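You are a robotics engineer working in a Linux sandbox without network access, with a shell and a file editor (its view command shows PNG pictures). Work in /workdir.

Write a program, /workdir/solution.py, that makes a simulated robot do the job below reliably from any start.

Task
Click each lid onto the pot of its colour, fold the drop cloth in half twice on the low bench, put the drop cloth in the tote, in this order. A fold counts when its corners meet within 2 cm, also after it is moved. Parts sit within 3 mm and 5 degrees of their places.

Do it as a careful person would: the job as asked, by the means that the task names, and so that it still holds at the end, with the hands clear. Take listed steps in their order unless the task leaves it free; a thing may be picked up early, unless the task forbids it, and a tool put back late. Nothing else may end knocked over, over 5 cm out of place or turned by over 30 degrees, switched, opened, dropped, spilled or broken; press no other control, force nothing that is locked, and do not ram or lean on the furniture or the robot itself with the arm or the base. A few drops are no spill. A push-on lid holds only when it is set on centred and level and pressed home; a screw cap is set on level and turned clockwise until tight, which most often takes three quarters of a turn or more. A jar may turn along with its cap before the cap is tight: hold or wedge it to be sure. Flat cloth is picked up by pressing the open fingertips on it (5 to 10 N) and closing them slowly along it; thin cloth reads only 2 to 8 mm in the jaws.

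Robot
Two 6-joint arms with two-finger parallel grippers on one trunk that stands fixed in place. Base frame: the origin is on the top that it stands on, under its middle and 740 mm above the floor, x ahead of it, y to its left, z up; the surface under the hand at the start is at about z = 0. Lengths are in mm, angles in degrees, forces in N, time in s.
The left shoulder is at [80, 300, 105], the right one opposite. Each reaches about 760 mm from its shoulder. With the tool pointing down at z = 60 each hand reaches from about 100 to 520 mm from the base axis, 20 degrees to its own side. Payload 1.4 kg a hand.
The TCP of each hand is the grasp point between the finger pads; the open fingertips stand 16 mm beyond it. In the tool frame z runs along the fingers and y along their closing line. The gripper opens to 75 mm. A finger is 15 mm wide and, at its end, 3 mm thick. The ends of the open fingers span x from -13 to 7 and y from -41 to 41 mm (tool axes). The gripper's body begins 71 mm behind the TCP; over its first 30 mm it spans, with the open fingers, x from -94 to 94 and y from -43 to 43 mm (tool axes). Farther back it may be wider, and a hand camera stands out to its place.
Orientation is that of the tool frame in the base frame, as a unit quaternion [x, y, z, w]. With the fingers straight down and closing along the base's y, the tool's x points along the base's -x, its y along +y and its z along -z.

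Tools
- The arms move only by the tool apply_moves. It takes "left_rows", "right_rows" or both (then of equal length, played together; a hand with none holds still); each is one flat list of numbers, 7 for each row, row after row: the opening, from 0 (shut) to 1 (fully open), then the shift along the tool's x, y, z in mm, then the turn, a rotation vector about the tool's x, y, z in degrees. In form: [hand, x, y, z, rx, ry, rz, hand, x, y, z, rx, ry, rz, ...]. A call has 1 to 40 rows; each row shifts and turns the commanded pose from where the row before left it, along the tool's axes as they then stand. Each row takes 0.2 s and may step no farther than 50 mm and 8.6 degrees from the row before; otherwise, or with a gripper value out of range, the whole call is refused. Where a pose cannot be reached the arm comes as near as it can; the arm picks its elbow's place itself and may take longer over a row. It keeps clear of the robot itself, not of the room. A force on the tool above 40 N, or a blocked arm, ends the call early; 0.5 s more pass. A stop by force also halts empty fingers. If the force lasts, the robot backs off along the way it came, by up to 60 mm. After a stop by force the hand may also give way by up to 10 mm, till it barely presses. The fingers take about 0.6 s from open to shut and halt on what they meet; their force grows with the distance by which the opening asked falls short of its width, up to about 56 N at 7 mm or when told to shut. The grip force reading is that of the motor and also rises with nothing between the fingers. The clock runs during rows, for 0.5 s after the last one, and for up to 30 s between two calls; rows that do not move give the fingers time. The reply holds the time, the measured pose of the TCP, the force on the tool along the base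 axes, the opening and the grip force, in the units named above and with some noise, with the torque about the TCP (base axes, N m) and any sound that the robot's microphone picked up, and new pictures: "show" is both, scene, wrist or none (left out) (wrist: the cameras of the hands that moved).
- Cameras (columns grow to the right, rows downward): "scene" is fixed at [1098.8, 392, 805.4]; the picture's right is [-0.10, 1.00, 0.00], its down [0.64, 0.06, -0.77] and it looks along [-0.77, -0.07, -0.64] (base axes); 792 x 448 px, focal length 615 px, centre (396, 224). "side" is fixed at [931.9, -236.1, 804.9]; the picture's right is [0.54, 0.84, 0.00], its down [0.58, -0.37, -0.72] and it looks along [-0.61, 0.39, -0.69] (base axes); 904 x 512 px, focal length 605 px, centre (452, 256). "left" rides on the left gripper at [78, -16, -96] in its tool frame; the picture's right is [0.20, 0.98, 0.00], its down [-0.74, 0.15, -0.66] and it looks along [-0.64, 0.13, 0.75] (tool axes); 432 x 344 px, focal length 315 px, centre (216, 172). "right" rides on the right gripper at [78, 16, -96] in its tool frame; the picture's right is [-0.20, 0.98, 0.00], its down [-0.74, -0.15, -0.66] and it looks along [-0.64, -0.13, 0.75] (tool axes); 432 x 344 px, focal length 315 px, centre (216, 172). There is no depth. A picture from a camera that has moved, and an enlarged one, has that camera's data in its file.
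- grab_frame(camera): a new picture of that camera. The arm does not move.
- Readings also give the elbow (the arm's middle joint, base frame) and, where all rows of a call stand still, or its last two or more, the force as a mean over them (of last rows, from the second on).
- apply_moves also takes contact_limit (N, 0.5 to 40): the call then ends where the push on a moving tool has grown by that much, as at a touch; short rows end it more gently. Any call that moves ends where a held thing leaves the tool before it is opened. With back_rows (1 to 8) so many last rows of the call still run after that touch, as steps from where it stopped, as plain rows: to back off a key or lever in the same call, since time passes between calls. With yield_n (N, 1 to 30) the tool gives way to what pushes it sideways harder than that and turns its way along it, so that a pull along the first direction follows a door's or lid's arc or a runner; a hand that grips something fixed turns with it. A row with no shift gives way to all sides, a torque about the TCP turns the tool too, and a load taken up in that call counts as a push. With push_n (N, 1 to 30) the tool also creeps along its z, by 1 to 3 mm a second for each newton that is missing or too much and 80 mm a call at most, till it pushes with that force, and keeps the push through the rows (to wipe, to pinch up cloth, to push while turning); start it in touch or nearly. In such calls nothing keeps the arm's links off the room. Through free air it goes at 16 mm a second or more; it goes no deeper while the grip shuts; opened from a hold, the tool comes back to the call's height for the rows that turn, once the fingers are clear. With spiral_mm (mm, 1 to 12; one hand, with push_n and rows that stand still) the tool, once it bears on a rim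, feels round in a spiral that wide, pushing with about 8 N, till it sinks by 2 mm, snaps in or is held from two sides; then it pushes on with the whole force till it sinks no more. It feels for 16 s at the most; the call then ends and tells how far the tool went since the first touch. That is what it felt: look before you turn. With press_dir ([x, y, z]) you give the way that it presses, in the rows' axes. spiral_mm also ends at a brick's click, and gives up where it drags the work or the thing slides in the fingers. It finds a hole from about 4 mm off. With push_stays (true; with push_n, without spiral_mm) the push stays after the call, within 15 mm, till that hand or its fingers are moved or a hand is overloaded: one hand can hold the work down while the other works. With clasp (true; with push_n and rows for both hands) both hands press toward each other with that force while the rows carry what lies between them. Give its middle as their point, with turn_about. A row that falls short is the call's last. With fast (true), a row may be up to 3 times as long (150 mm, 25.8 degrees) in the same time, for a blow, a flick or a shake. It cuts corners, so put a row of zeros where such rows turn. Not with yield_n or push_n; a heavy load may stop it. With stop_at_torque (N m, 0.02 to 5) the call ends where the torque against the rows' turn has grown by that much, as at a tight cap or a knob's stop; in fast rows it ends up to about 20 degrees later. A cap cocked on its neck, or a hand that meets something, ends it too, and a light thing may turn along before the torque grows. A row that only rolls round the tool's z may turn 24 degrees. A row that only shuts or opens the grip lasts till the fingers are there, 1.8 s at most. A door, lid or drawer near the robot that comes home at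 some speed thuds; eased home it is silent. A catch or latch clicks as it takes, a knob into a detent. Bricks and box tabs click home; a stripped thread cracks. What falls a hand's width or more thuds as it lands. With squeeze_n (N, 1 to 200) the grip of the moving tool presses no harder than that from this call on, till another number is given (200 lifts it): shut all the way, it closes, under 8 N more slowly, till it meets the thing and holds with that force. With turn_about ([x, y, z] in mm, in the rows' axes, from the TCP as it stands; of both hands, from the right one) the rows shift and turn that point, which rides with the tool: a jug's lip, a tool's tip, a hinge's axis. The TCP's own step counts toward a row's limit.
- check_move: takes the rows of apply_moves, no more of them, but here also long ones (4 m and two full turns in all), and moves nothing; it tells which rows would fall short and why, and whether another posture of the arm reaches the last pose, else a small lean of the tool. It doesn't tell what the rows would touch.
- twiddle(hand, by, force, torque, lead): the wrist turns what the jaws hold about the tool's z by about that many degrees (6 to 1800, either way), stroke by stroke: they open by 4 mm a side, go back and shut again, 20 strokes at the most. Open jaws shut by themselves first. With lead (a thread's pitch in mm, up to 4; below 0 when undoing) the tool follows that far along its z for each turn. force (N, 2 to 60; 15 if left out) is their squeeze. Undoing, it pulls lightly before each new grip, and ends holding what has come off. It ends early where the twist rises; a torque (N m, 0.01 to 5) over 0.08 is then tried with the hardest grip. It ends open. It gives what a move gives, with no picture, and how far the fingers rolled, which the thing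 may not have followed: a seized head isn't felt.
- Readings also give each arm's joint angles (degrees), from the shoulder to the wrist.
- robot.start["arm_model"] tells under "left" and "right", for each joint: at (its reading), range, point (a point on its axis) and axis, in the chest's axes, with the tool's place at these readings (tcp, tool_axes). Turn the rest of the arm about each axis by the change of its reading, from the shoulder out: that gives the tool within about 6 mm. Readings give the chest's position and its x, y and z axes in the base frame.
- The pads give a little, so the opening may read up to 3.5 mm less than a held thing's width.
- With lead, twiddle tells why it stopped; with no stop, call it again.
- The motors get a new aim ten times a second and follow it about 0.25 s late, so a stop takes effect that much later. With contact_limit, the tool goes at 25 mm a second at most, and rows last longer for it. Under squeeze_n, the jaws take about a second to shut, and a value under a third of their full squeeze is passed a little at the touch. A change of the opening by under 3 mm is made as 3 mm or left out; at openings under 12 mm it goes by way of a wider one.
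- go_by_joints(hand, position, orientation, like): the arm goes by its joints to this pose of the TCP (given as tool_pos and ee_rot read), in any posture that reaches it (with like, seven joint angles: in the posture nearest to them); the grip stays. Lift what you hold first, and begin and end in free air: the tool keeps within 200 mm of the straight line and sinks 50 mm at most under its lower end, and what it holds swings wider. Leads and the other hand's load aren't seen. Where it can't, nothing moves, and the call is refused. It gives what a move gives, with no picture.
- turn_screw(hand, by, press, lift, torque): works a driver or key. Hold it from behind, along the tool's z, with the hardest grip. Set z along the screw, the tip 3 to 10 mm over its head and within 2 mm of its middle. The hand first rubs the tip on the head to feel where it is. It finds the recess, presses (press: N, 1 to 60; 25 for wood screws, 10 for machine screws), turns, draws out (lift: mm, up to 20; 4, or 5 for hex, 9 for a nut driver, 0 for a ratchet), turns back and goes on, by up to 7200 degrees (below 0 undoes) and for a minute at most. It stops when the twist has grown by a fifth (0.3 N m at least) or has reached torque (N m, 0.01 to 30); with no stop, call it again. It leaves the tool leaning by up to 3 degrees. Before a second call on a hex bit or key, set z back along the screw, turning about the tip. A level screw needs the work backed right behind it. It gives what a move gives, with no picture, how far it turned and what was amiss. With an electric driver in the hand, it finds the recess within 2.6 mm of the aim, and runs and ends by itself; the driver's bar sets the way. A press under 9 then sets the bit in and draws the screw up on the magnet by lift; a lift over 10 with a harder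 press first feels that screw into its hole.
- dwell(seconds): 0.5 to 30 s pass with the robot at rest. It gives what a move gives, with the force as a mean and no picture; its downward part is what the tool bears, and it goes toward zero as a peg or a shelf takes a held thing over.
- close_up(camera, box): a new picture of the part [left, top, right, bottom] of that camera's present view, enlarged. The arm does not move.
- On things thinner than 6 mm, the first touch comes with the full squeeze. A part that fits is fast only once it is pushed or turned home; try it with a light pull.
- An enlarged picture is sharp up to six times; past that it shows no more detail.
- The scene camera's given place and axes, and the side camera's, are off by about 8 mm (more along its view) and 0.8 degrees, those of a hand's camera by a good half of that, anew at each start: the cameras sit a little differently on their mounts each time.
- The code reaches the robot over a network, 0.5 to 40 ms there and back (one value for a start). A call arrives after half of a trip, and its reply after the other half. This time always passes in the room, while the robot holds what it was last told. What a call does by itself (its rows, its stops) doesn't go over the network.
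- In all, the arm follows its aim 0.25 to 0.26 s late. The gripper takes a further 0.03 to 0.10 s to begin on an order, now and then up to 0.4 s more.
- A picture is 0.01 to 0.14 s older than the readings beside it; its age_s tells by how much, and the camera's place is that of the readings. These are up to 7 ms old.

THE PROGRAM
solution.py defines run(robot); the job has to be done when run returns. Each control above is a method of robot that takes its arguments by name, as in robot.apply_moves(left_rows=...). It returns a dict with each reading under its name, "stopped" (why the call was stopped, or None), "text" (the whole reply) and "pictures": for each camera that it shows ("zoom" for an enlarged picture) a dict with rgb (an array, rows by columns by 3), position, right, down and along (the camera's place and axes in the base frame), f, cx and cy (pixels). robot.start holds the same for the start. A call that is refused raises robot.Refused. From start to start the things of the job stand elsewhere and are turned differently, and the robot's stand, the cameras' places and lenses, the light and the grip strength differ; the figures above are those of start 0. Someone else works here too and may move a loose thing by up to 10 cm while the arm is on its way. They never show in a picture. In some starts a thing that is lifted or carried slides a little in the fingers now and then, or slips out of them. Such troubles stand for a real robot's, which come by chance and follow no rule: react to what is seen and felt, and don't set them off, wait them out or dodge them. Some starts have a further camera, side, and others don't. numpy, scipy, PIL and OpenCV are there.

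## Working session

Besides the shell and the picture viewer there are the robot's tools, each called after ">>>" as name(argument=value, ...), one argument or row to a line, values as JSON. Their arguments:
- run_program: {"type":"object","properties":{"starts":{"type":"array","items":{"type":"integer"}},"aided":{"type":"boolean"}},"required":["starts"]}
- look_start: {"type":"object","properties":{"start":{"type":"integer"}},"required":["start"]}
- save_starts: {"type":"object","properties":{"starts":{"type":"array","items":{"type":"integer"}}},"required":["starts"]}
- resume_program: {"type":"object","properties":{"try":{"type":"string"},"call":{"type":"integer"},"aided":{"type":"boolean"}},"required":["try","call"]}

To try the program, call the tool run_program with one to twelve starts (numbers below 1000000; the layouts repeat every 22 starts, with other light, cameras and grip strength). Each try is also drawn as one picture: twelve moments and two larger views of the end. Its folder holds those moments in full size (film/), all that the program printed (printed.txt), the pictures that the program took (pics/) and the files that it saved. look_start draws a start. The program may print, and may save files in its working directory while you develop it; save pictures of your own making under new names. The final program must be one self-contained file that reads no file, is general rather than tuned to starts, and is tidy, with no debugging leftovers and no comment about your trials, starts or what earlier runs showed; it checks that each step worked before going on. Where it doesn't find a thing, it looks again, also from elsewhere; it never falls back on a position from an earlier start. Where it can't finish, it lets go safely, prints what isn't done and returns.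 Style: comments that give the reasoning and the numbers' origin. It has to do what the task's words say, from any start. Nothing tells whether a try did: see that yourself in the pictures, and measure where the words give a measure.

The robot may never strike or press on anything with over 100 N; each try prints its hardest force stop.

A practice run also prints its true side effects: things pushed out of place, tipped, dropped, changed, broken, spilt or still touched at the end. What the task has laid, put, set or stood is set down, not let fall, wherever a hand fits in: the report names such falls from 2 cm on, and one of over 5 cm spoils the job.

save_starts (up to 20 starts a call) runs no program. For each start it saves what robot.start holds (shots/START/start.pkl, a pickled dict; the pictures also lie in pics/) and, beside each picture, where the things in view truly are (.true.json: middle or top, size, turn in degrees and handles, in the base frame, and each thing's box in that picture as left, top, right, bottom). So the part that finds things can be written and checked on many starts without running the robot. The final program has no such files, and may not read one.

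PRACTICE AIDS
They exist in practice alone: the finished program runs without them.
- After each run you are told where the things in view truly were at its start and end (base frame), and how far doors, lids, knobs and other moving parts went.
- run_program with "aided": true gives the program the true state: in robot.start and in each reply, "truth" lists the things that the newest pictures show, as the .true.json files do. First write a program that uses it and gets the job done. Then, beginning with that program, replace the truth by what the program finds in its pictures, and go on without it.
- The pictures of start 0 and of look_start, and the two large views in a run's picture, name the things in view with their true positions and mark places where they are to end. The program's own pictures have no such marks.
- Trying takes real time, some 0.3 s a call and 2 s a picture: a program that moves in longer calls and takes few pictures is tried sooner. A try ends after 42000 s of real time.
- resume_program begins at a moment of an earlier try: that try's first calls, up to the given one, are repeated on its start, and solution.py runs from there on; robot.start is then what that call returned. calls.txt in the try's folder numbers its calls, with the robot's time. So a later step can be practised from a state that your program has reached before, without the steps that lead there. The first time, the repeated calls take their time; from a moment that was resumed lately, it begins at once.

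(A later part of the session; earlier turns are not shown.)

View /workdir/view/a.png

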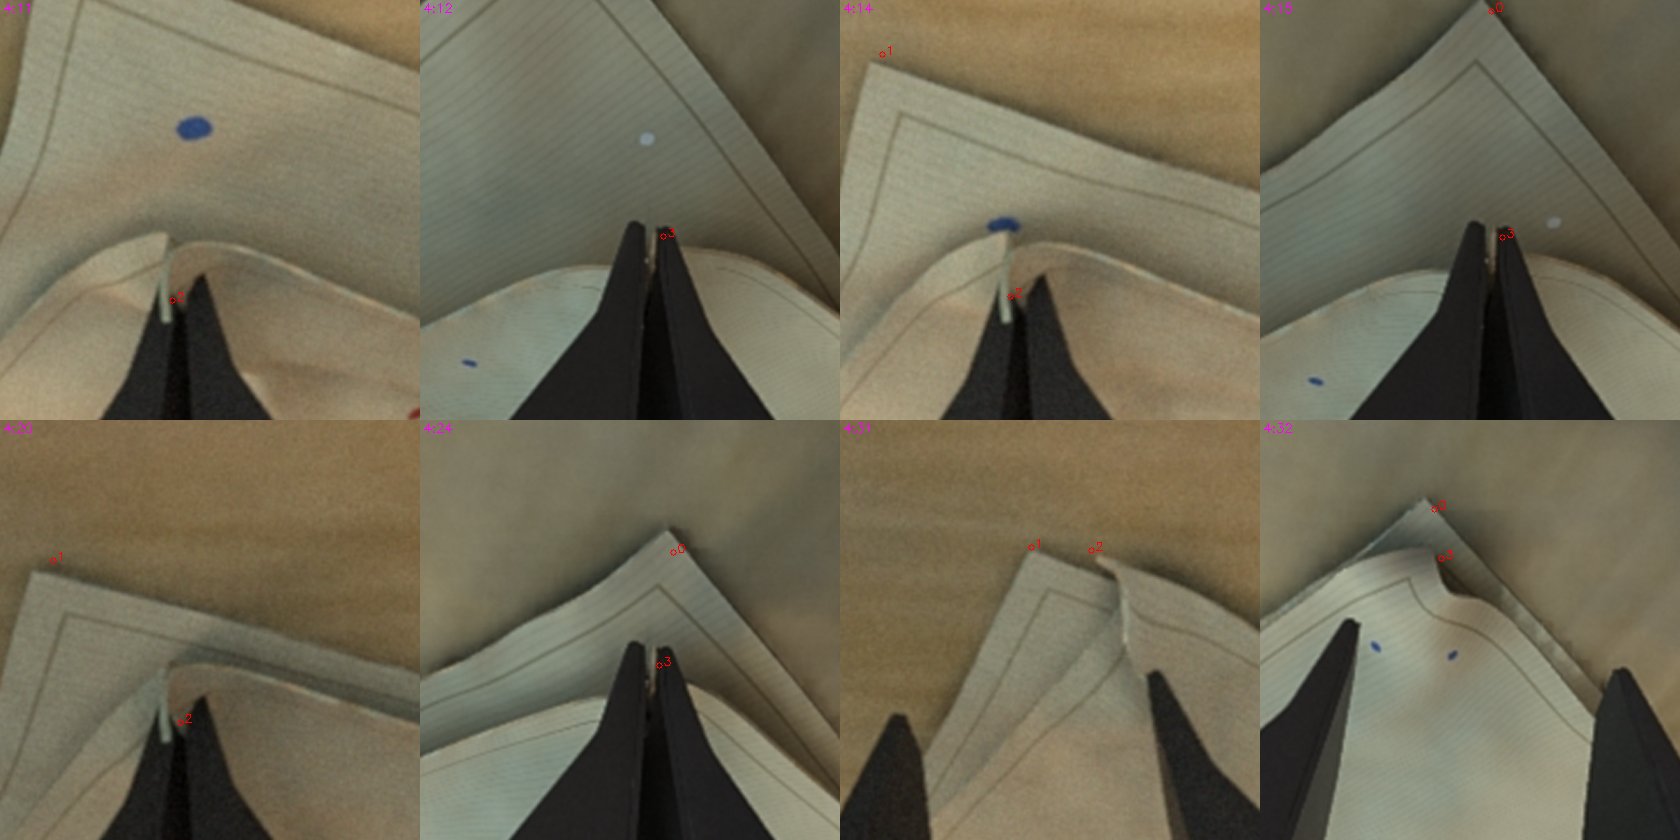

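```bash
cd /workdir; cat exp/lab_cross.py; grep -v carry runs/059_start4/notes.txt | cut -c1-200; cd dev; python3 zf.py 059_start4 '.' 6 100
```

```text
def cross(m,arm,corner,inner,outer,tilt,follow,force):
    w=along(corner.inward);opening=inner+outer;place=corner.place+(inner-outer)/2*w
    opts=[]
    for s in (-1,1):
        c,t=m.strain_at_bench(arm,place,corner.inward+s*np.pi/2,spread=0,opening=opening);opts.append((c[0],s,t[0]))
    c,s,tool=min(opts,key=lambda o:o[0])
    tool=from_rotvec(np.cross(w,UP)*tilt*DEG)@tool
    m.set_jaws({arm:opening},2)
    m.among(m.drapes(25),lambda:m.travel(arm,arm.for_tip(place+42*UP,tool)))
    m.straight(arm,place+8*UP-tool@TIP,tool,speed=50,rest=1);m.settle(arm,place+7*UP,2,3)
    m.dip(arm,arm.tip[2]-place[2]);rest=arm.aim;m.bear(arm,-force*UP,rest)
    note('pressed',arm.tip-place,m.reply[arm.name+'_force'],'level',np.arcsin(arm.pose[1][2,1])/DEG,'s',s);keep(m,m.hand_shot(arm),'pressed')
    J=arm.jacobian(arm.q,arm.tip);step=np.r_[np.linalg.solve(J[:,:3],follow*w),0,0,0]
    t=np.clip(np.arange(1,9)/5,0,1)[:,None];stir=np.outer(np.arange(8)%2,np.eye(6)[5])*0.3*DEG
    m.send({arm:arm.aim+stir+t*step},{arm:np.zeros(8)},squeeze_n=50)
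    m.bear(arm,0*UP,rest+step,2);arm.wish=tool
    note('shut',(arm.tip-place)@turn(2,corner.inward),arm.opening,arm.squeeze)
def main(robot):
    m=load(robot,'049_start4',Folder,'once');m.take(robot.start)
    lower=m.lower;far,near=m.far,m.near;arm=near
    m.among(m.drapes(50),lambda:m.park(lower[far].place[None],[far]))
    for ks,c0,*p in [((0,3),lower[near],32,8,4,0,8),((1,2),lower[far],45,8,4,0,8),((0,3),lower[near],32,8,8,14,8),((0,3),lower[near],45,8,4,20,10),((1,2),lower[far],32,8,8,14,8)]:
        try:
            keep(m,m.hand_shot(arm),'x') if 0 else None
            see(m,'next');t=truth_corners(m)[list(ks)];c=Corner(t[0],c0.inward);R=turn(2,c.inward);out=[(t-c.place)@R]
            def rec(tag):
                keep(m,m.hand_shot(arm),'%s %s'%(p,tag));out.append((truth_corners(m)[list(ks)]-arm.tip)@R)
            cross(m,arm,c,*p);rec('shut');o=arm.opening;start=arm.tip
            if o>0.4:
                m.carry({arm:[start+15*along(c.inward)+50*UP]});rec('up')
                m.carry({arm:[at_height(start,20),at_height(start,7)]},speed=60,rest=1)
            m.let_go([arm],60);keep(m,m.hand_shot(arm),'rel');out.append((truth_corners(m)[list(ks)]-c.place)@R)
            note('LAB',ks,p,'o',o,*[str(x.round().astype(int).tolist()) for x in out])
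        except Trouble as t: note('TROUBLE',t)
3: ## next t=887 [[370, 401, 1], [223, 77, 2], [217, 89, 12], [376, 392, 3]] sides [355  16 342  11] []
9: pressed [-2.   0.1 -2.6] [-0.2, -0.2, 6.1] level -3.50 s 1
12: shut [ 3.8 -1.6 -0.9] 2.40 59.40
19: LAB (0, 3) [32, 8, 4, 0, 8] o 2.40 [[0, 0, 0], [11, 2, 2]] [[4, 1, 7], [4, -1, 9]] [[2, 0, 6], [1, -2, 7]] [[-11, -1, 2], [-9, -6, 1]]
21: ## next t=911 [[365, 411, 3], [223, 91, 2], [215, 105, 13], [361, 407, 2]] sides [350  19 335   5] []
28: pressed [-1.6  0.6  1.2] [0.2, 1.3, 9.5] level 3.78 s -1
31: shut [3.8 0.5 1.6] 2.00 58.50
38: LAB (1, 2) [45, 8, 4, 0, 8] o 2.00 [[0, 0, 1], [-2, 16, 12]] [[1, -2, 5], [-15, 9, 22]] [[1, -1, 5], [-11, 16, 22]] [[-5, 0, 18], [-5, 21, 28]]
40: ## next t=936 [[353, 402, 1], [218, 89, 19], [210, 108, 29], [350, 401, 1]] sides [341  22 325   3] []
46: pressed [-1.3  0.2 -0.7] [-1.6, 0.0, 6.5] level -8.45 s 1
49: shut [ 7.8 -1.4 -0.4] 1.70 58.70
56: LAB (0, 3) [32, 8, 8, 14, 8] o 1.70 [[0, 0, 0], [0, -3, 0]] [[-1, 0, 0], [-1, -2, 2]] [[-38, 4, -49], [2, -3, 1]] [[-2, 0, 0], [4, -4, 2]]
58: ## next t=958 [[352, 404, 1], [218, 91, 19], [209, 110, 29], [351, 397, 3]] sides [340  23 321   7] []
64: pressed [-2.9  0.1 -2.5] [1.2, 0.5, 11.9] level -3.17 s 1
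67: shut [13.7 -3.  -1.5] 2.70 58.60
74: LAB (0, 3) [45, 8, 4, 20, 10] o 2.70 [[0, 0, 0], [6, -4, 2]] [[1, 3, 1], [1, 0, 3]] [[1, 2, 0], [1, -1, 3]] [[4, 3, 13], [4, -7, 5]]
76: ## next t=977 [[356, 401, 14], [217, 97, 19], [208, 116, 28], [347, 398, 6]] sides [334  22 315  12] []
81: pressed [-2.8  3.1  2.4] [0.0, 0.1, 11.7] level 7.84 s -1
84: shut [7.8 5.8 1.5] 2.00 59.30
91: LAB (1, 2) [32, 8, 8, 14, 8] o 2.00 [[0, 0, 18], [-1, 21, 27]] [[-3, 0, 17], [-16, 9, 15]] [[-1, 2, 17], [-7, 16, 27]] [[-12, 6, 13], [-8, 15, 19]]
20
```

View /workdir/view/a.png

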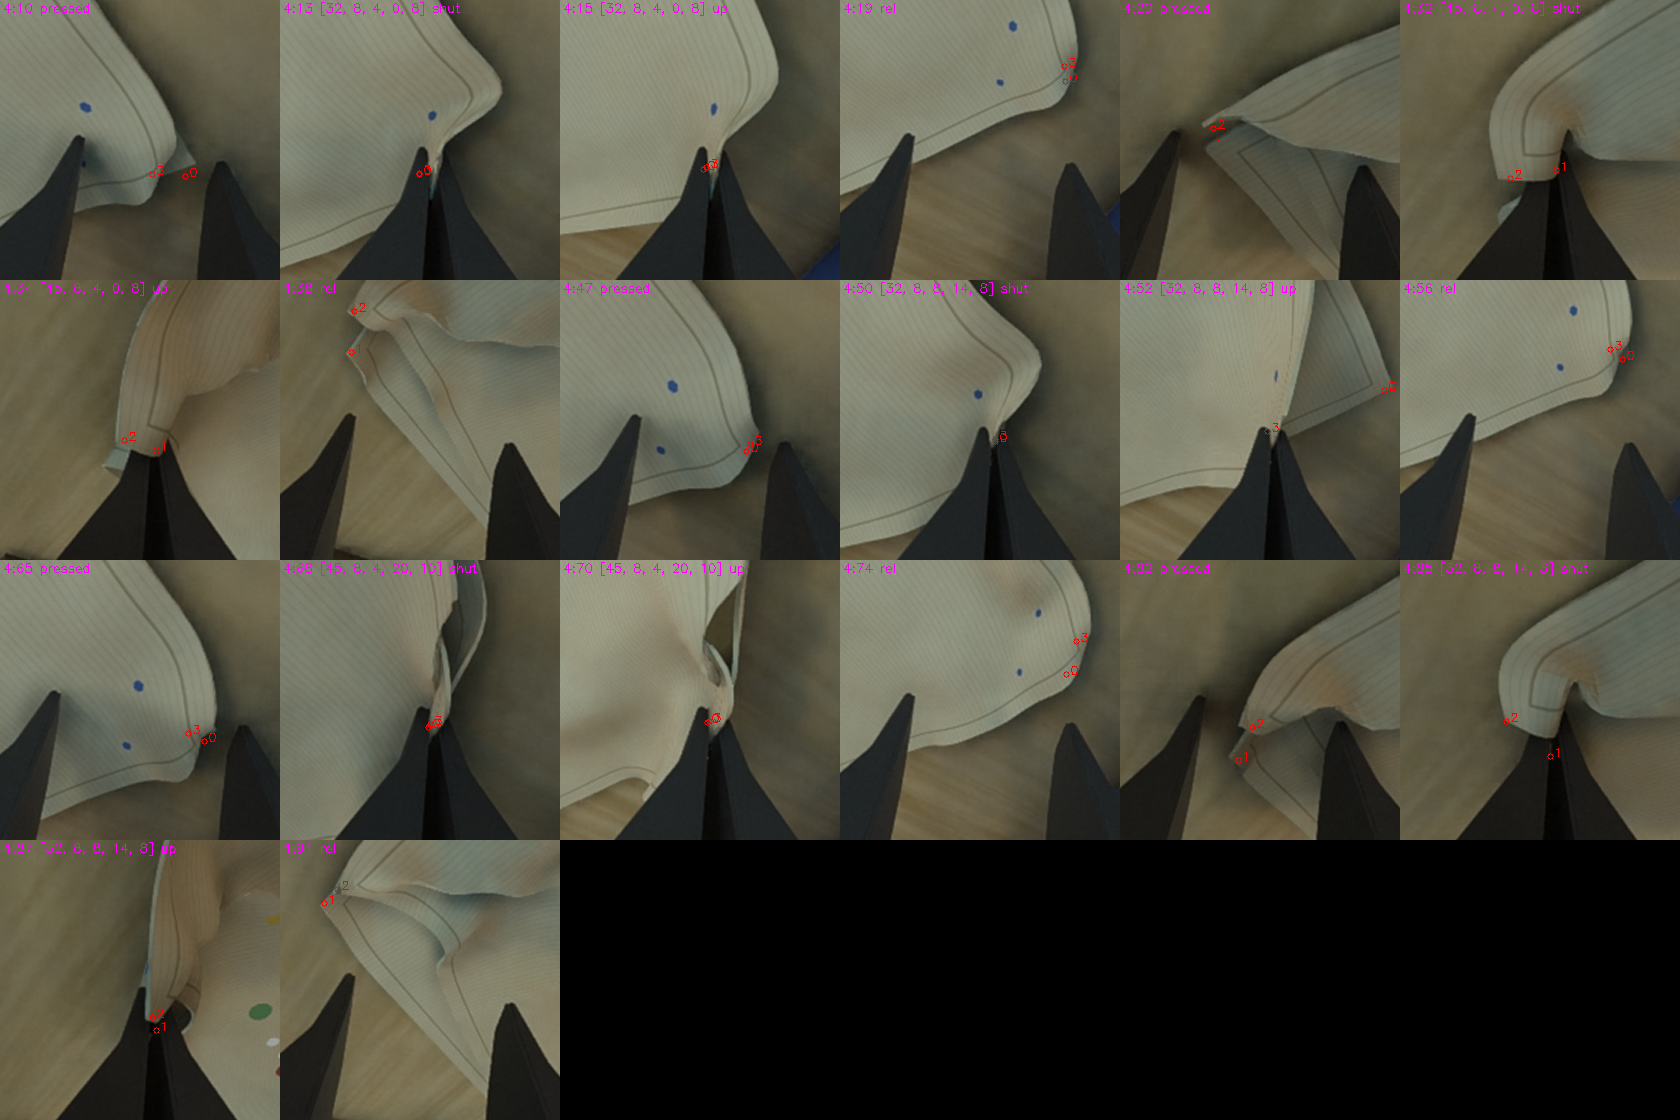

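```bash
cd /workdir/dev; cat pl.py pl2.py pl3.py pl7.py ly.py | cut -c1-260
```

```text
# planners on saved states
import sys,pickle,glob,time,numpy as np
import lib
np.set_printoptions(precision=0,suppress=True,linewidth=170)
def state(pat,kind,name='state'):
    class U(pickle.Unpickler):
        def persistent_load(s,n): return None if n=='robot' else getattr(lib,n)
    d=U(open(glob.glob('/workdir/runs/%s/%s.pkl'%(pat,name))[0],'rb')).load()
    m=kind.__new__(kind);m.__dict__.update(d);m.__dict__.setdefault('lid_side',np.array([0,-1.,0]));m.things=m.bodies
    return m
if __name__=='__main__':
  for st in (1,5,11,15,16,18,31):
    m=state('035_start%d'%st,lib.Spreader);print(st,m.board_pose[0],m.middle,m.near.name);t=time.time()
    for f in (lambda:m.plan_tail(m.near,m.far,530),lambda:m.plan_tail(m.far,m.near,560),m.plan_flaps):
        try: f()
        except lib.Trouble as e: print(e)
    print(time.time()-t)
from pl import *
from lib import *
for st in (0,1,5,15,17,19,26,33):
    m=state('038_start%d'%st,lib.Folder);print('==',st,m.board_pose[0],m.tote.place,m.near.name);t=time.time()
    far,near=m.far,m.near
    def flap(taker,span,back):
        opposite = np.arcsin(min(1, (LONG - 25) / span)) if back else 55 * DEG
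        tilt = np.clip(opposite - 55 * DEG, 0, 25 * DEG)
        swing = 90 * DEG - opposite + tilt
        holds = {far: SHORT * np.array([-np.sin(swing), np.cos(swing)])}
        holds[near] = holds[far] + (span - 15) * np.array([np.cos(tilt), np.sin(tilt)])
        rest = (185, 0.3 * holds[taker][0] + 45 * back)
        return m.plan_flap(taker, holds, rest, back)
    for f in (lambda:flap(far,540,False),lambda:flap(near,450,True)):
        try: f()
        except lib.Trouble as e: print(e)
    print(time.time()-t)
from pl import *
from lib import *
import types
for run in ['043_start0','043_start15','043_start19','043_start13','043_start1','043_start2']:
    m=state(run,lib.Folder);print('==',run,m.board_pose[0],m.tote.place)
    def regrip(taker,holds,inward,wanted):
        try: f=m.plan_flap(taker,holds,inward)
        except Trouble as e: print('   FAIL',e);return
        out=[]
        for a,(ac,up) in holds.items():
            class A: pass
            tip=f(125,ac,max(up-108,50));T=type(a).tip;type(a).tip=property(lambda s:tip)
            out.append((a is taker,f(-100,ac,up+32),tip,m.way_to_rest(a,f,ac)[-1]));type(a).tip=T
        print('     ',[(int(t),*map(str,o)) for t,*o in out])
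    m.regrip=regrip
    for a in m.arms: a.hold=types.SimpleNamespace(fit=0,yaw=0)
    for name,f in [('near diag',lambda:m.take_flap(m.near,560,False)),('near 430',lambda:m.take_flap(m.near,430,False)),('far diag',lambda:m.take_flap(m.far,560,False)),('near long',lambda:m.take_flap(m.near,445,True)),('far long',lambda:m.take_flap(m.far,445,
        print(name,end=' ');t=time.time()
        try: f()
        except Trouble as e: print('FAIL',e)
from pl import *
import lib
from lib import *
m=state('049_start4',lib.Folder,'once')
far,near=m.far,m.near
frame=m.frame_of({a:c.place for a,c in m.lower.items()})
def best(arm,pick,inward,rel,e,fence,verbose=True):
    off,back,lean=grid(np.arange(-30,31,10),np.arange(2),np.arange(-40,41,10))
    T=tool_axes(inward+(off+180*back)*DEG,lean*DEG)
    q=np.array([arm.for_tip(pick+up*UP,T) for up in (0,45)])
    sp=arm.hand_bulk(50)
    bul=lambda T,sp:((unit(fence)@T)@(sp[:,:3]-TIP).T+sp[:,3]).max(-1)
    ok=(arm.room_in_joints(q).min(0)>5*DEG)&(m.clearance(arm,q[0],50,touch=30)>5)
    T,q1,P=T[ok],q[0][ok],np.c_[off,back,lean][ok]
    y,l,s=grid(np.arange(-180,180,10),np.arange(-60,61,10),np.arange(-60,61,10))
    R=tool_axes(y*DEG,l*DEG,s*DEG);q=arm.for_tip(rel,R)
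    ok=arm.room_in_joints(q)>5*DEG
    ok[ok]=m.clearance(arm,q[ok],30,touch=30)>12
    R,q2,Q=R[ok],q[ok],np.c_[y,l,s][ok]
    F=from_rotvec(e*160*DEG)
    H=Rotation.from_matrix((R[None]@T.swapaxes(1,2)[:,None]).reshape(-1,3,3)).as_quat();H*=np.sign(H[:,3:]+1e-9)
    ang=2*np.arccos(np.clip(H@Rotation.from_rotvec(e*160*DEG).as_quat(),-1,1)).reshape(len(T),len(R))/DEG
    ang[np.abs(q1[:,None,5]-q2[None,:,5])>150*DEG]=999
    for b in (0,1):
        a=np.where(P[:,1:2]==b,ang+np.abs(P[:,:1])/5,999)
        if not a.size or a.min()>900: print('  none',b);continue
        p,r=np.unravel_index(a.argmin(),a.shape)
        print('  ',arm.name,'res %.0f'%ang[p,r],'pick',P[p],q1[p]/DEG,'bulge %.0f'%bul(T[p],sp),'rel',Q[r],q2[r]/DEG,'bulge %.0f'%bul(R[r],sp))
for shift,dy in ((V0,0) for V0 in ([0,0,0],[60,0,0],[60,-30,0])):
    f=Frames(frame.origin+shift,frame.yaw,frame.side);side=m.side_of(f);c=along(side.yaw);e=np.cross(UP,c);x=side(0,190)-side(0)
    print(shift)
    for arm,ac,fe in ((near,HALF_LONG-13,-x),(far,13,x)):
        best(arm,side(13,ac,1),m.inward(arm,side),side(200,ac,22),e,fe)
"""ly.py RUN regex cols: top-down charts of the fixed shots round the low corners, best camera"""
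from kept import *
import re,collections
cols=int(sys.argv[3]);W=1900//cols;half=float(sys.argv[4]) if len(sys.argv)>4 else 130
G=collections.OrderedDict()
for s in shots(sys.argv[1]):
    t='%s %s'%(s.name,s.tag)
    if s.hand or s.corners is None or not re.search(sys.argv[2],t): continue
    G.setdefault((s.name.split(':')[0],s.tag,tuple(s.corners[:,2]<25),s.call//3),[]).append(s)
ims=[];last=None
for key,ss in G.items():
    if last and last[0]==key[0] and last[1]==key[1]: ss=prev+ss;ims.pop()
    last,prev=key,ss
    c=ss[-1].corners;low=c[c[:,2]<25] if (c[:,2]<25).any() else c[[c[:,2].argmin()]]
    ctr=low.mean(0);ctr[2]=0
    xs=np.linspace(half*.75,-half*.75,int(W*.75));ys=np.linspace(half,-half,W)
    P=ctr+np.stack([*np.meshgrid(xs,ys,indexing='ij'),np.zeros((len(xs),len(ys)))],-1)
    def vis(s): return np.mean([s.sees(p+np.array([[0,0,0],[15,0,0],[-15,0,0],[0,15,0],[0,-15,0]])).mean() for p in low])-0.1*s.axes[2,2]
    s=max(ss,key=vis);u=s.pixel(P).astype(np.float32)
    im=cv2.remap(s.rgb,u[...,0],u[...,1],cv2.INTER_AREA)
    for p in low: cv2.circle(im,(int((half-(p-ctr)[1])/2/half*W),int((half*.75-(p-ctr)[0])/2/half*W)),3,(255,0,0),1)
    ims.append(label(im,s.name[4:]+' '+s.tag))
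print(len(ims));sheet(ims,cols,'/workdir/view/a.png')
```

```bash
cd /workdir; python3 - <<'E'
import json,glob,numpy as np
import cv2
ims=[]
for n in range(22):
    T={}
    for f in sorted(glob.glob('shots/%d/pics/*.true.json'%n)):
        d=json.load(open(f)); d=d if isinstance(d,list) else d.get('things',d)
        for t in d: T.setdefault(t['name'],t)
    if n==0:
        for k,t in T.items(): print(k,{a:b for a,b in t.items() if a!='box'})
    b=[t for k,t in T.items() if 'board' in k];to=[t for k,t in T.items() if 'tote' in k]
    print(n,[(t['name'],t.get('centre'),t.get('turn',t.get('yaw'))) for t in b+to])
E
```

```text
pot lid {'name': 'pot lid', 'centre': [405.0, -89.0, 19.0], 'size': [50.0, 50.0, 13.0], 'yaw': 90.0, 'tilt': 0, 'foot_top_z': [12.0, 25.0]}
drop cloth {'name': 'drop cloth', 'centre': [383.0, 276.0, 29.0], 'corners': [[468.0, 184.0, 1.0], [447.0, 317.0, 32.0], [292.0, 377.0, 1.0], [316.0, 182.0, 6.0]], 'top_z': 94.0, 'own_corners': [[292.0, 377.0, 1.0], [366.0, 292.0, 1.0], [316.0, 182.0, 6.0], [492.0, 251.0, 2.0]], 'lies_open': 0.16}
low bench {'name': 'low bench', 'top': [200.0, 330.0, 0.0], 'size': [1480.0, 800.0], 'yaw': 90.0}
tote {'name': 'tote', 'top': [348.0, 734.0, 4.0], 'size': [228.0, 298.0], 'yaw': 92.0}
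paint pot board {'name': 'paint pot board', 'centre': [365.0, -35.0, 9.0], 'size': [170.0, 310.0, 18.0], 'yaw': 90.0, 'tilt': 0, 'foot_top_z': [0.0, 18.0]}
paint pot strip {'name': 'paint pot strip', 'centre': [365.0, 1.0, 33.0], 'size': [56.0, 266.0, 42.0], 'yaw': 90.0, 'tilt': 0, 'foot_top_z': [12.0, 54.0]}
0 [('paint pot board', [365.0, -35.0, 9.0], 90.0), ('tote', None, 92.0)]
1 [('paint pot board', [465.0, -485.0, 9.0], 90.0), ('tote', None, 76.0)]
2 [('paint pot board', [465.0, -485.0, 9.0], 90.0), ('tote', None, 88.0)]
3 [('paint pot board', [365.0, -135.0, 9.0], 90.0), ('tote', None, 106.0)]
4 [('paint pot board', [415.0, -135.0, 9.0], 90.0), ('tote', None, 105.0)]
5 [('paint pot board', [465.0, -485.0, 9.0], 90.0), ('tote', None, 88.0)]
6 [('paint pot board', [465.0, -485.0, 9.0], 90.0), ('tote', None, 97.0)]
7 [('paint pot board', [365.0, -85.0, 9.0], 90.0), ('tote', None, 80.0)]
8 [('paint pot board', [465.0, -485.0, 9.0], 90.0), ('tote', None, 97.0)]
9 [('paint pot board', [365.0, -35.0, 9.0], 90.0), ('tote', None, 95.0)]
10 [('paint pot board', [465.0, -485.0, 9.0], 90.0), ('tote', None, 87.0)]
11 [('paint pot board', [415.0, -135.0, 9.0], 90.0), ('tote', None, 82.0)]
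12 [('paint pot board', [415.0, -135.0, 9.0], 90.0), ('tote', None, 72.0)]
13 [('paint pot board', [415.0, -85.0, 9.0], 90.0), ('tote', None, 97.0)]
14 [('paint pot board', [465.0, -485.0, 9.0], 90.0), ('tote', None, 91.0)]
15 [('paint pot board', [365.0, -35.0, 9.0], 90.0), ('tote', None, 79.0)]
16 [('paint pot board', [415.0, -185.0, 9.0], 90.0), ('tote', None, 104.0)]
17 [('paint pot board', [365.0, -85.0, 9.0], 90.0), ('tote', None, 80.0)]
18 [('paint pot board', [365.0, -85.0, 9.0], 90.0), ('tote', None, 87.0)]
19 [('paint pot board', [365.0, -185.0, 9.0], 90.0), ('tote', None, 109.0)]
20 [('paint pot board', [465.0, -485.0, 9.0], 90.0), ('tote', None, 88.0)]
21 [('paint pot board', [365.0, -35.0, 9.0], 90.0), ('tote', None, 86.0)]
```

```bash
cd /workdir; python3 - <<'E'
import json,glob,numpy as np,pickle
L={}
for n in range(22):
    T={};pots=[]
    for f in sorted(glob.glob('shots/%d/pics/*.true.json'%n)):
        d=json.load(open(f)); d=d if isinstance(d,list) else d.get('things',d)
        for t in d: T.setdefault(t['name'],t)
    b=T['paint pot board'];to=T['tote'];be=T['low bench']
    print(n,b['centre'][:2],'strip',T['paint pot strip']['centre'][:2],'tote',to['top'][:2],to['yaw'],'bench',be['top'][:2],be['size'],'gap',round(to['top'][1]-120-b['centre'][1]-85), sorted(T))
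    L[n]=(b['centre'],T['paint pot strip']['centre'],to['top'],to['yaw'])
pickle.dump(L,open('dev/layouts.pkl','wb'))
E
sed -n '/^class Body/,/^def /p;/^class Tote/,/^def /p' src/c_sight.py | head -150
```

```text
0 [365.0, -35.0] strip [365.0, 1.0] tote [348.0, 734.0] 92.0 bench [200.0, 330.0] [1480.0, 800.0] gap 564 ['drop cloth', 'low bench', 'paint pot board', 'paint pot strip', 'pot lid', 'tote']
1 [465.0, -485.0] strip [465.0, -449.0] tote [486.0, 257.0] 76.0 bench [300.0, -120.0] [1480.0, 800.0] gap 537 ['drop cloth', 'low bench', 'paint pot board', 'paint pot strip', 'pot lid', 'tote']
2 [465.0, -485.0] strip [465.0, -449.0] tote [467.0, 241.0] 88.0 bench [300.0, -120.0] [1480.0, 800.0] gap 521 ['drop cloth', 'low bench', 'paint pot board', 'paint pot strip', 'pot lid', 'small spray bottle', 'tote']
3 [365.0, -135.0] strip [365.0, -99.0] tote [373.0, 594.0] 106.0 bench [200.0, 230.0] [1480.0, 800.0] gap 524 ['drop cloth', 'low bench', 'paint pot board', 'paint pot strip', 'pot lid', 'tote']
4 [415.0, -135.0] strip [415.0, -99.0] tote [398.0, 597.0] 105.0 bench [250.0, 230.0] [1480.0, 800.0] gap 527 ['drop cloth', 'low bench', 'paint pot board', 'paint pot strip', 'pot lid', 'tote']
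5 [465.0, -485.0] strip [465.0, -449.0] tote [507.0, 243.0] 88.0 bench [300.0, -120.0] [1480.0, 800.0] gap 523 ['drop cloth', 'low bench', 'paint pot board', 'paint pot strip', 'pot lid', 'tote']
6 [465.0, -485.0] strip [465.0, -449.0] tote [498.0, 195.0] 97.0 bench [300.0, -120.0] [1480.0, 800.0] gap 475 ['drop cloth', 'low bench', 'paint pot board', 'paint pot strip', 'pot lid', 'tote']
7 [365.0, -85.0] strip [365.0, -49.0] tote [346.0, 700.0] 80.0 bench [200.0, 280.0] [1480.0, 800.0] gap 580 ['drop cloth', 'low bench', 'paint pot board', 'paint pot strip', 'pot lid', 'tote']
8 [465.0, -485.0] strip [465.0, -449.0] tote [492.0, 191.0] 97.0 bench [300.0, -120.0] [1480.0, 800.0] gap 471 ['drop cloth', 'low bench', 'paint pot board', 'paint pot strip', 'pot lid', 'tote']
9 [365.0, -35.0] strip [365.0, 1.0] tote [365.0, 694.0] 95.0 bench [200.0, 330.0] [1480.0, 800.0] gap 524 ['drop cloth', 'low bench', 'paint pot board', 'paint pot strip', 'pot lid', 'tote']
10 [465.0, -485.0] strip [465.0, -449.0] tote [480.0, 238.0] 87.0 bench [300.0, -120.0] [1480.0, 800.0] gap 518 ['drop cloth', 'inlay leaflet', 'low bench', 'paint pot board', 'paint pot strip', 'pot lid', 'small spray bottle', 'tote', 'wax pad']
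11 [415.0, -135.0] strip [415.0, -99.0] tote [390.0, 640.0] 82.0 bench [250.0, 230.0] [1480.0, 800.0] gap 570 ['drop cloth', 'low bench', 'paint pot board', 'paint pot strip', 'pot lid', 'tote']
class Body:
    """A thing of one colour. Its pose is the middle of its foot and a rotation vector."""

    def __init__(self, colour, place, give, yaw=0.0):
        self.colour, self.yaw = colour, yaw
        self.pose = Unknown(give, np.r_[place, 0, 0, 0])

    @property
    def place(self):
        return self.pose.value[:3]

    @property
    def axes(self):
        return from_rotvec(self.pose.value[3:]) @ turn(2, self.yaw)

    @property
    def twists(self):
        return {self.pose: np.hstack([shifts(np.eye(3)), turns(np.eye(3), self.place)])}

    def hides(self, points, eye):
        """Whether the thing, taken as an upright cylinder, is in the way to the eye."""
        way = eye - points
        last = np.maximum((self.place[2] + self.HEIGHT + 1 - points[:, 2]) / way[:, 2], 0)
        first = np.clip((self.place[2] - 1 - points[:, 2]) / way[:, 2], 0, last)
        nearest = ((self.place - points) * way)[:, :2].sum(1) / norm(way[:, :2]) ** 2
        passing = points + way * np.clip(nearest, first, last)[:, None]
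        return (norm((passing - self.place)[:, :2]) < self.RADIUS + 2) & (last > 0)

    def distance(self, points):
        top = self.place[2] + self.HEIGHT + self.RADIUS * norm(self.axes[:2, 2])
        return post_distance(points, self.place, self.RADIUS, top)

    @staticmethod
    def arc(radius, z, chosen, up=0):
        """Points, tangents and the ways out of the colour, of part of a level circle."""
        ring = RING[chosen]
        return radius * ring + z * UP, np.cross(UP, ring), 0 * ring + up * UP if up else ring


# Sizes of the things, fitted to views from all round. Lids and pots stand on a board.
BOARD_TOP = 12.0


class Lid(Body):
    RADIUS, HEIGHT = 24.8, 13.0
    GIVE = [50, 50, 8, 12 * DEG, 12 * DEG, 1e-4]  # it may lean over the board's edge
    LEVELS = (BOARD_TOP, 0.0, 50.0)  # on the board, on the bench, on the pots

    def settle(self):
        """A lid that is nearly level at the board's height lies flat on it."""
        if abs(self.place[2] - BOARD_TOP) < 3 and norm(self.pose.value[3:]) < 11 * DEG:
            self.pose.expected[2] = BOARD_TOP
            self.pose.give[2:5] = 0.3, 0.3 * DEG, 0.3 * DEG

    def outline(self, eye):
        front = RING @ unit(eye * [1, 1, 0]) - self.RADIUS / max(norm(eye[:2]), 1)
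        return [self.arc(self.RADIUS, self.HEIGHT, front < -0.1),
                self.arc(self.RADIUS, 1.4, front > 0.25)]

    @classmethod
    def pattern(cls, towards):
        """Points in and round the colour, for an eye that lies this way."""
        front = (RING[::3] @ towards > 0)[:, None]
        inside = np.vstack([RING[::4] * 20, RING[::12] * 9]) + cls.HEIGHT * UP
        return inside, RING[::3] * (cls.RADIUS + 6) + np.where(front, 0, cls.HEIGHT) * UP


class Pot(Body):
    """White, with a coloured band low on its wall and paint below its rim."""
    RADIUS, BORE, HEIGHT, PAINT, BAND = 21.25, 18.9, 42.0, 34.4, (8.7, 27.4)
    LEVELS = (BOARD_TOP,)
    GIVE = [50, 50, 0.3, 0.2 * DEG, 0.2 * DEG, 1e-4]

    def outline(self, eye):
        front = RING @ unit(eye * [1, 1, 0])
        wall = front - self.RADIUS / max(norm(eye[:2]), 1) > 0.3
        # The near rim hides this much of the paint.
        shade = (self.HEIGHT - self.PAINT) * norm(eye[:2]) / (eye[2] - self.HEIGHT) / self.BORE / 2
        return [self.arc(self.BORE, self.HEIGHT, front > shade + 0.2),
                self.arc(self.BORE, self.PAINT, front < -shade - 0.1),
                self.arc(self.RADIUS, self.BAND[1], wall, 1),
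                self.arc(self.RADIUS, self.BAND[0], wall, -1)]

    @classmethod
    def pattern(cls, towards):
        front = along(heading(towards) + np.array([-0.7, -0.25, 0.25, 0.7]))
        inside = [RING[::8] * 9 - 4 * towards + cls.PAINT * UP, front * cls.RADIUS + 21 * UP]
        return np.vstack(inside), np.vstack([front * cls.RADIUS + 37 * UP,
                                             RING[::6] * (cls.RADIUS + 1) + cls.HEIGHT * UP])


class Tote(Body):
class Tote(Body):
    HALF, HEIGHT, WALL, FLOOR = np.array([155.0, 120]), 60.0, 6.0, 4.0
    HALF, HEIGHT, WALL, FLOOR = np.array([155.0, 120]), 60.0, 6.0, 4.0
    GIVE = [50, 50, 0.3, 0.1 * DEG, 0.1 * DEG, 20 * DEG]
    GIVE = [50, 50, 0.3, 0.1 * DEG, 0.1 * DEG, 20 * DEG]


    def outline(self, eye):
    def outline(self, eye):
        parts = []
        parts = []
        for k, out in enumerate(RING[::12]):
        for k, out in enumerate(RING[::12]):
            way = np.cross(UP, out)
            way = np.cross(UP, out)
            wall, length = self.HALF[k % 2], self.HALF[1 - k % 2]
            wall, length = self.HALF[k % 2], self.HALF[1 - k % 2]
            z = 0 if eye @ out > wall else self.HEIGHT
            z = 0 if eye @ out > wall else self.HEIGHT
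            points = out * wall + z * UP + np.linspace(-0.8, 0.8, 16)[:, None] * length * way
            points = out * wall + z * UP + np.linspace(-0.8, 0.8, 16)[:, None] * length * way
            parts.append((points, 0 * points + way, 0 * points + out))
            parts.append((points, 0 * points + way, 0 * points + out))
        return parts
        return parts


    @classmethod
    @classmethod
    def pattern(cls, towards):
    def pattern(cls, towards):
        x, y = grid(np.linspace(-1, 1, 5), np.linspace(-1, 1, 5))
        x, y = grid(np.linspace(-1, 1, 5), np.linspace(-1, 1, 5))
        edge = np.maximum(np.abs(x), np.abs(y)) == 1
        edge = np.maximum(np.abs(x), np.abs(y)) == 1
        inside = np.c_[np.c_[x, y] * (cls.HALF - 12), 0 * x + cls.HEIGHT]
        inside = np.c_[np.c_[x, y] * (cls.HALF - 12), 0 * x + cls.HEIGHT]
        outside = np.c_[np.c_[x, y] * (cls.HALF + 12), 0 * x][edge]
        outside = np.c_[np.c_[x, y] * (cls.HALF + 12), 0 * x][edge]
        outside[outside @ towards < 0, 2] = cls.HEIGHT
        outside[outside @ towards < 0, 2] = cls.HEIGHT
        return inside, outside
        return inside, outside


    def hides(self, points, eye):
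    def hides(self, points, eye):
        return np.zeros(len(points), bool)
        return np.zeros(len(points), bool)


    def distance(self, points):
    def distance(self, points):
        """To the walls and the floor: a hand may go inside."""
        """To the walls and the floor: a hand may go inside."""
        yaw = heading(self.axes[:, 0])
        yaw = heading(self.axes[:, 0])
        solid = box_distance(points, self.place, yaw, np.r_[self.HALF, self.HEIGHT])Traceback (most recent call last):
  File "<stdin>", line 8, in <module>
KeyError: 'low bench'
```

```bash
cd /workdir; python3 - <<'E'
import json,glob,numpy as np,pickle
L={}
for n in range(22):
    T={};pots=[]
    for k in (n,n+22):
      for f in sorted(glob.glob('shots/%d/pics/*.true.json'%k)):
        d=json.load(open(f)); d=d if isinstance(d,list) else d.get('things',d)
        for t in d: T.setdefault(t['name'],t)
    b=T['paint pot board'];to=T['tote']
    print(n,b['centre'][:2],'tote',to['top'][:2],to['yaw'],'gap',round(to['top'][1]-120-b['centre'][1]-85), [(k,T[k].get('centre')) for k in T if k not in ['drop cloth', 'low bench', 'paint pot board', 'paint pot strip', 'pot lid', 'tote']])
    L[n]=(b['centre'],to['top'],to['yaw'])
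pickle.dump(L,open('dev/layouts.pkl','wb'))
E
```

```text
0 [365.0, -35.0] tote [348.0, 734.0] 92.0 gap 564 []
1 [465.0, -485.0] tote [486.0, 257.0] 76.0 gap 537 [('small spray bottle', [-240.0, -700.0, 272.0])]
2 [465.0, -485.0] tote [467.0, 241.0] 88.0 gap 521 [('small spray bottle', [-240.0, -700.0, 272.0])]
3 [365.0, -135.0] tote [373.0, 594.0] 106.0 gap 524 []
4 [415.0, -135.0] tote [398.0, 597.0] 105.0 gap 527 []
5 [465.0, -485.0] tote [507.0, 243.0] 88.0 gap 523 [('inlay leaflet', [384.0, 355.0, -232.0]), ('wax pad', [-280.0, -520.0, 175.0]), ('small spray bottle', [-240.0, -700.0, 272.0])]
6 [465.0, -485.0] tote [498.0, 195.0] 97.0 gap 475 []
7 [365.0, -85.0] tote [346.0, 700.0] 80.0 gap 580 []
8 [465.0, -485.0] tote [492.0, 191.0] 97.0 gap 471 []
9 [365.0, -35.0] tote [365.0, 694.0] 95.0 gap 524 []
10 [465.0, -485.0] tote [480.0, 238.0] 87.0 gap 518 [('inlay leaflet', [384.0, 355.0, -232.0]), ('wax pad', [-280.0, -520.0, 175.0]), ('small spray bottle', [-240.0, -700.0, 272.0])]
11 [415.0, -135.0] tote [390.0, 640.0] 82.0 gap 570 []
12 [415.0, -135.0] tote [399.0, 645.0] 72.0 gap 575 [('globe bulb', [365.0, 185.0, -320.0])]
13 [415.0, -85.0] tote [460.0, 671.0] 97.0 gap 551 []
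14 [465.0, -485.0] tote [470.0, 280.0] 91.0 gap 560 []
15 [365.0, -35.0] tote [416.0, 680.0] 79.0 gap 510 []
16 [415.0, -185.0] tote [407.0, 605.0] 104.0 gap 585 []
17 [365.0, -85.0] tote [380.0, 607.0] 80.0 gap 487 []
18 [365.0, -85.0] tote [326.0, 707.0] 87.0 gap 587 []
19 [365.0, -185.0] tote [400.0, 551.0] 109.0 gap 531 []
20 [465.0, -485.0] tote [460.0, 272.0] 88.0 gap 552 [('inlay leaflet', [384.0, 355.0, -232.0])]
21 [365.0, -35.0] tote [347.0, 678.0] 86.0 gap 508 []
```

```bash
cd /workdir; python3 build.py exp/e3.py; cd dev; cat > pl8.py <<'E'
from pl import *
import lib
from lib import *
m=state('049_start4',lib.Folder,'once')
a=m.far;a.errors.value[:]=0;a.local[:]=0
m.things=[]
for yawoff in (0,-45,-70,-90,90):
  out=[]
  for tilt in range(0,71,10):
    best=None
    for r in range(760,300,-5):
        w=along(50*DEG);tip=at_height(a.base,10)+r*w
        tool=from_rotvec(np.cross(w,UP)*tilt*DEG)@tool_axes((50+yawoff)*DEG)
        q=a.for_tip(tip,tool)
        if a.room_in_joints(q)>5*DEG: best=(r,int(m.clearance(a,q,20,touch=30)));break
    out.append(best)
  print(yawoff,out,q/DEG)
E
python3 pl8.py
```

```text
0 [(450, 40), (495, 39), (540, 39), (585, 38), (635, 33), (675, 10), (715, -13), (745, -37)] [ 50.  72. -49. -94.  -0.   0.]
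-45 [(460, 40), (505, 38), (550, 36), (600, 35), (645, 33), (685, 26), (725, 14), (750, -6)] [ 47.  74. -49. -95.   3. -44.]
-70 [(480, 40), (525, 37), (570, 35), (615, 34), (660, 29), (700, 21), (730, 12), (755, -1)] [ 46.  76. -49. -97.   4. -69.]
-90 [(495, 40), (540, 37), (585, 35), (630, 34), (675, 27), (710, 19), (740, 10), (760, -7)] [ 45.  77. -48. -99.   4. -88.]
90 [(495, 39), (540, 37), (585, 35), (630, 34), (675, 27), (710, 19), (740, 10), (760, -7)] [ 55.  77. -48. -99.  -4.  88.]
```

```bash
cd /workdir; cp -r src bak/src_060; cat sub.py; PYTHONPATH=. python3 - <<'E'
from sub import *
between('h_spread.py','class Hold:','class Frames:','''class Pinch:
    """A way to pinch a corner. The middle of the open fingertips comes down at inset along its
    bisector; let go, the corner comes to lie at held from them."""

    def __init__(self, inset, opening, held, yaw=0.0, tilt=0.0):
        self.inset, self.opening, self.held, self.yaw, self.tilt = inset, opening, held, yaw, tilt

    def place(self, corner):
        return corner.place + self.inset * along(corner.inward)


def scoop(inset):
    """The fingertips stand on the bench to both sides of the corner. That gets all that lies
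    there and holds well, but leaves a ridge."""
    return Pinch(inset, 2 * inset + 17, inset)


def nip(layers, side):
    """One fingertip stands on the cloth, 32 mm in and higher by its thickness; the other pushes
    the corner up to it. That brings the layers' corners together, and they drop flat again."""
    return Pinch(11.5, 41, 24, side * 90 * DEG, layers * 2 * DEG)


class Hold:
    """How a hand has pinched a corner, relative to the corner's bisector. A pinch cannot turn
    over, so only one of the corner's edges can run to the other hand without a twist. The hold
    is fit if that one is known to be the short edge."""

    def __init__(self, arm, corner, pinch):
        self.neat, self.fit = corner.flat, False
        self.inset = np.array([pinch.held, (arm.tip - corner.place) @ along(corner.inward + np.pi / 2), 0])
        self.yaw = wrap(yaw_of(arm.pose[1]) - corner.inward)
        self.setbacks = 0


''')
between('h_spread.py','    def approach(self','    def take_corner(','''    def approach(self, arm, corner, pinch, **options):
        """Brings the open fingers over a corner. Gives their attitude and the close view."""
        place = pinch.place(corner)
        tool = self.plan_touch(arm, place, corner.inward + pinch.yaw, opening=pinch.opening, **options)
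        self.set_jaws({arm: pinch.opening}, 2)
        self.among(self.drapes(35), lambda: self.travel(arm, arm.for_tip(place + 42 * UP, tool)))
        return tool, self.chart(self.hand_shot(arm), corner.place, 80, 0.75)

    def close_on(self, arm, corner, pinch, tool):
        note('pinch', arm.name, corner, 'yaw', yaw_of(tool) / DEG, 'lean', np.arccos(-tool[2, 2]) / DEG)
        place = pinch.place(corner)
        tool = from_rotvec(np.cross(along(corner.inward), UP) * pinch.tilt) @ tool
        if self.room_for_fingers(place, tool, arm.opening) > 8 and self.squeeze_on(arm, place, tool):
            arm.hold = Hold(arm, corner, pinch)
        else:
            self.let_go([arm])
        return arm.hold is not None

    def take_end(self, arm, end, **options):
        """Pinches an end of the cloth, whatever its shape; after a miss, farther in."""
        for deeper in (0, 25):
            tool, chart = self.approach(arm, end, scoop(20), **options)
            seen = self.find_end(chart, end.place, end.inward, 30)
            if seen and (seen.flat or not end.flat):
                end = seen
            if deeper:
                end = Corner(end.place + deeper * along(end.inward), end.inward)
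            if self.close_on(arm, end, scoop(20), tool):
                return
        raise Trouble("the fingers missed the cloth")

    def try_corner(self, arm, corner, pinch, **options):
        """Pinches a corner if it looks right from close by too. Gives it, or None."""
        try:
            tool, chart = self.approach(arm, corner, pinch, **options)
        except Trouble as trouble:
            note('no approach', corner, trouble)
            return None
        corners = chart.corners(corner.place, 30, corner.inward, 32 * DEG)
        note('close', corners)
        for close in corners[:1]:
            if close.flat or close.square and corner.flat:
                close.hems = np.maximum(close.hems, corner.hems)
                if self.close_on(arm, close, pinch, tool):
                    return close
        return None

''')
sub('h_spread.py','taken = self.try_corner(arm, corner, inset, **(options or ANY_WAY))','taken = self.try_corner(arm, corner, scoop(inset), **(options or ANY_WAY))')
E
grep -n "def sees\|class HandShot\|class FixedShot" -A14 src/c_sight.py | head -90
```

```text
def sub(path,old,new,count=1):
    path='/workdir/src/'+path if '/' not in path else path
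    s=open(path).read(); assert old in s,(path,old); open(path,'w').write(s.replace(old,new,count))
def between(path,start,end,new):
    path='/workdir/src/'+path if '/' not in path else path
    s=open(path).read(); a=s.index(start); b=s.index(end,a) if end else len(s); open(path,'w').write(s[:a]+new+s[b:])
70:    def sees(self, points):
71-        return self.shows(points) & (self.sample(self.hidden, points) == 0)
72-
73-
74:class FixedShot(Shot):
75-    def __init__(self, picture, errors, arms):
76-        super().__init__(picture)
77-        self.errors = errors
78-        self.update()
79-        for arm in arms:
80-            centres, radii = arm.bulk(arm.q)
81-            self.hide(centres, radii + 12, ARM_PARTS)
82-
83-    def update(self):
84-        (place, axes), error = self.told, self.errors.value
85-        self.place = place + error[:3] @ axes
86-        self.axes = axes @ from_rotvec(error[3:] @ axes).T
87-        self.twists = {self.errors: np.hstack([shifts(axes), turns(axes, self.place)])}
88-
--
90:class HandShot(Shot):
91-    # What the joints are off in one picture, beyond the arm's error model.
92-    PLAY = np.array([0.15, 0.06, 0.06, 0.08, 0.08, 0.08]) * DEG
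93-
94-    def __init__(self, picture, arm, other):
95-        super().__init__(picture)
96-        self.arm, self.reading, self.slack = arm, arm.reading.copy(), arm.slack
97-        self.opening = arm.opening
98-        self.play = Unknown(self.PLAY)
99-        place, tool = arm.forward(arm.reading)
100-        self.mount = (self.told[0] + arm.drift - place) @ tool, self.told[1] @ tool
101-        self.update()
102-        centres, radii = arm.bulk(arm.q, arm.opening)
103-        self.hide(centres, radii + arm.blur, ARM_PARTS[-2:])
104-        centres, radii = other.bulk(other.q)
```

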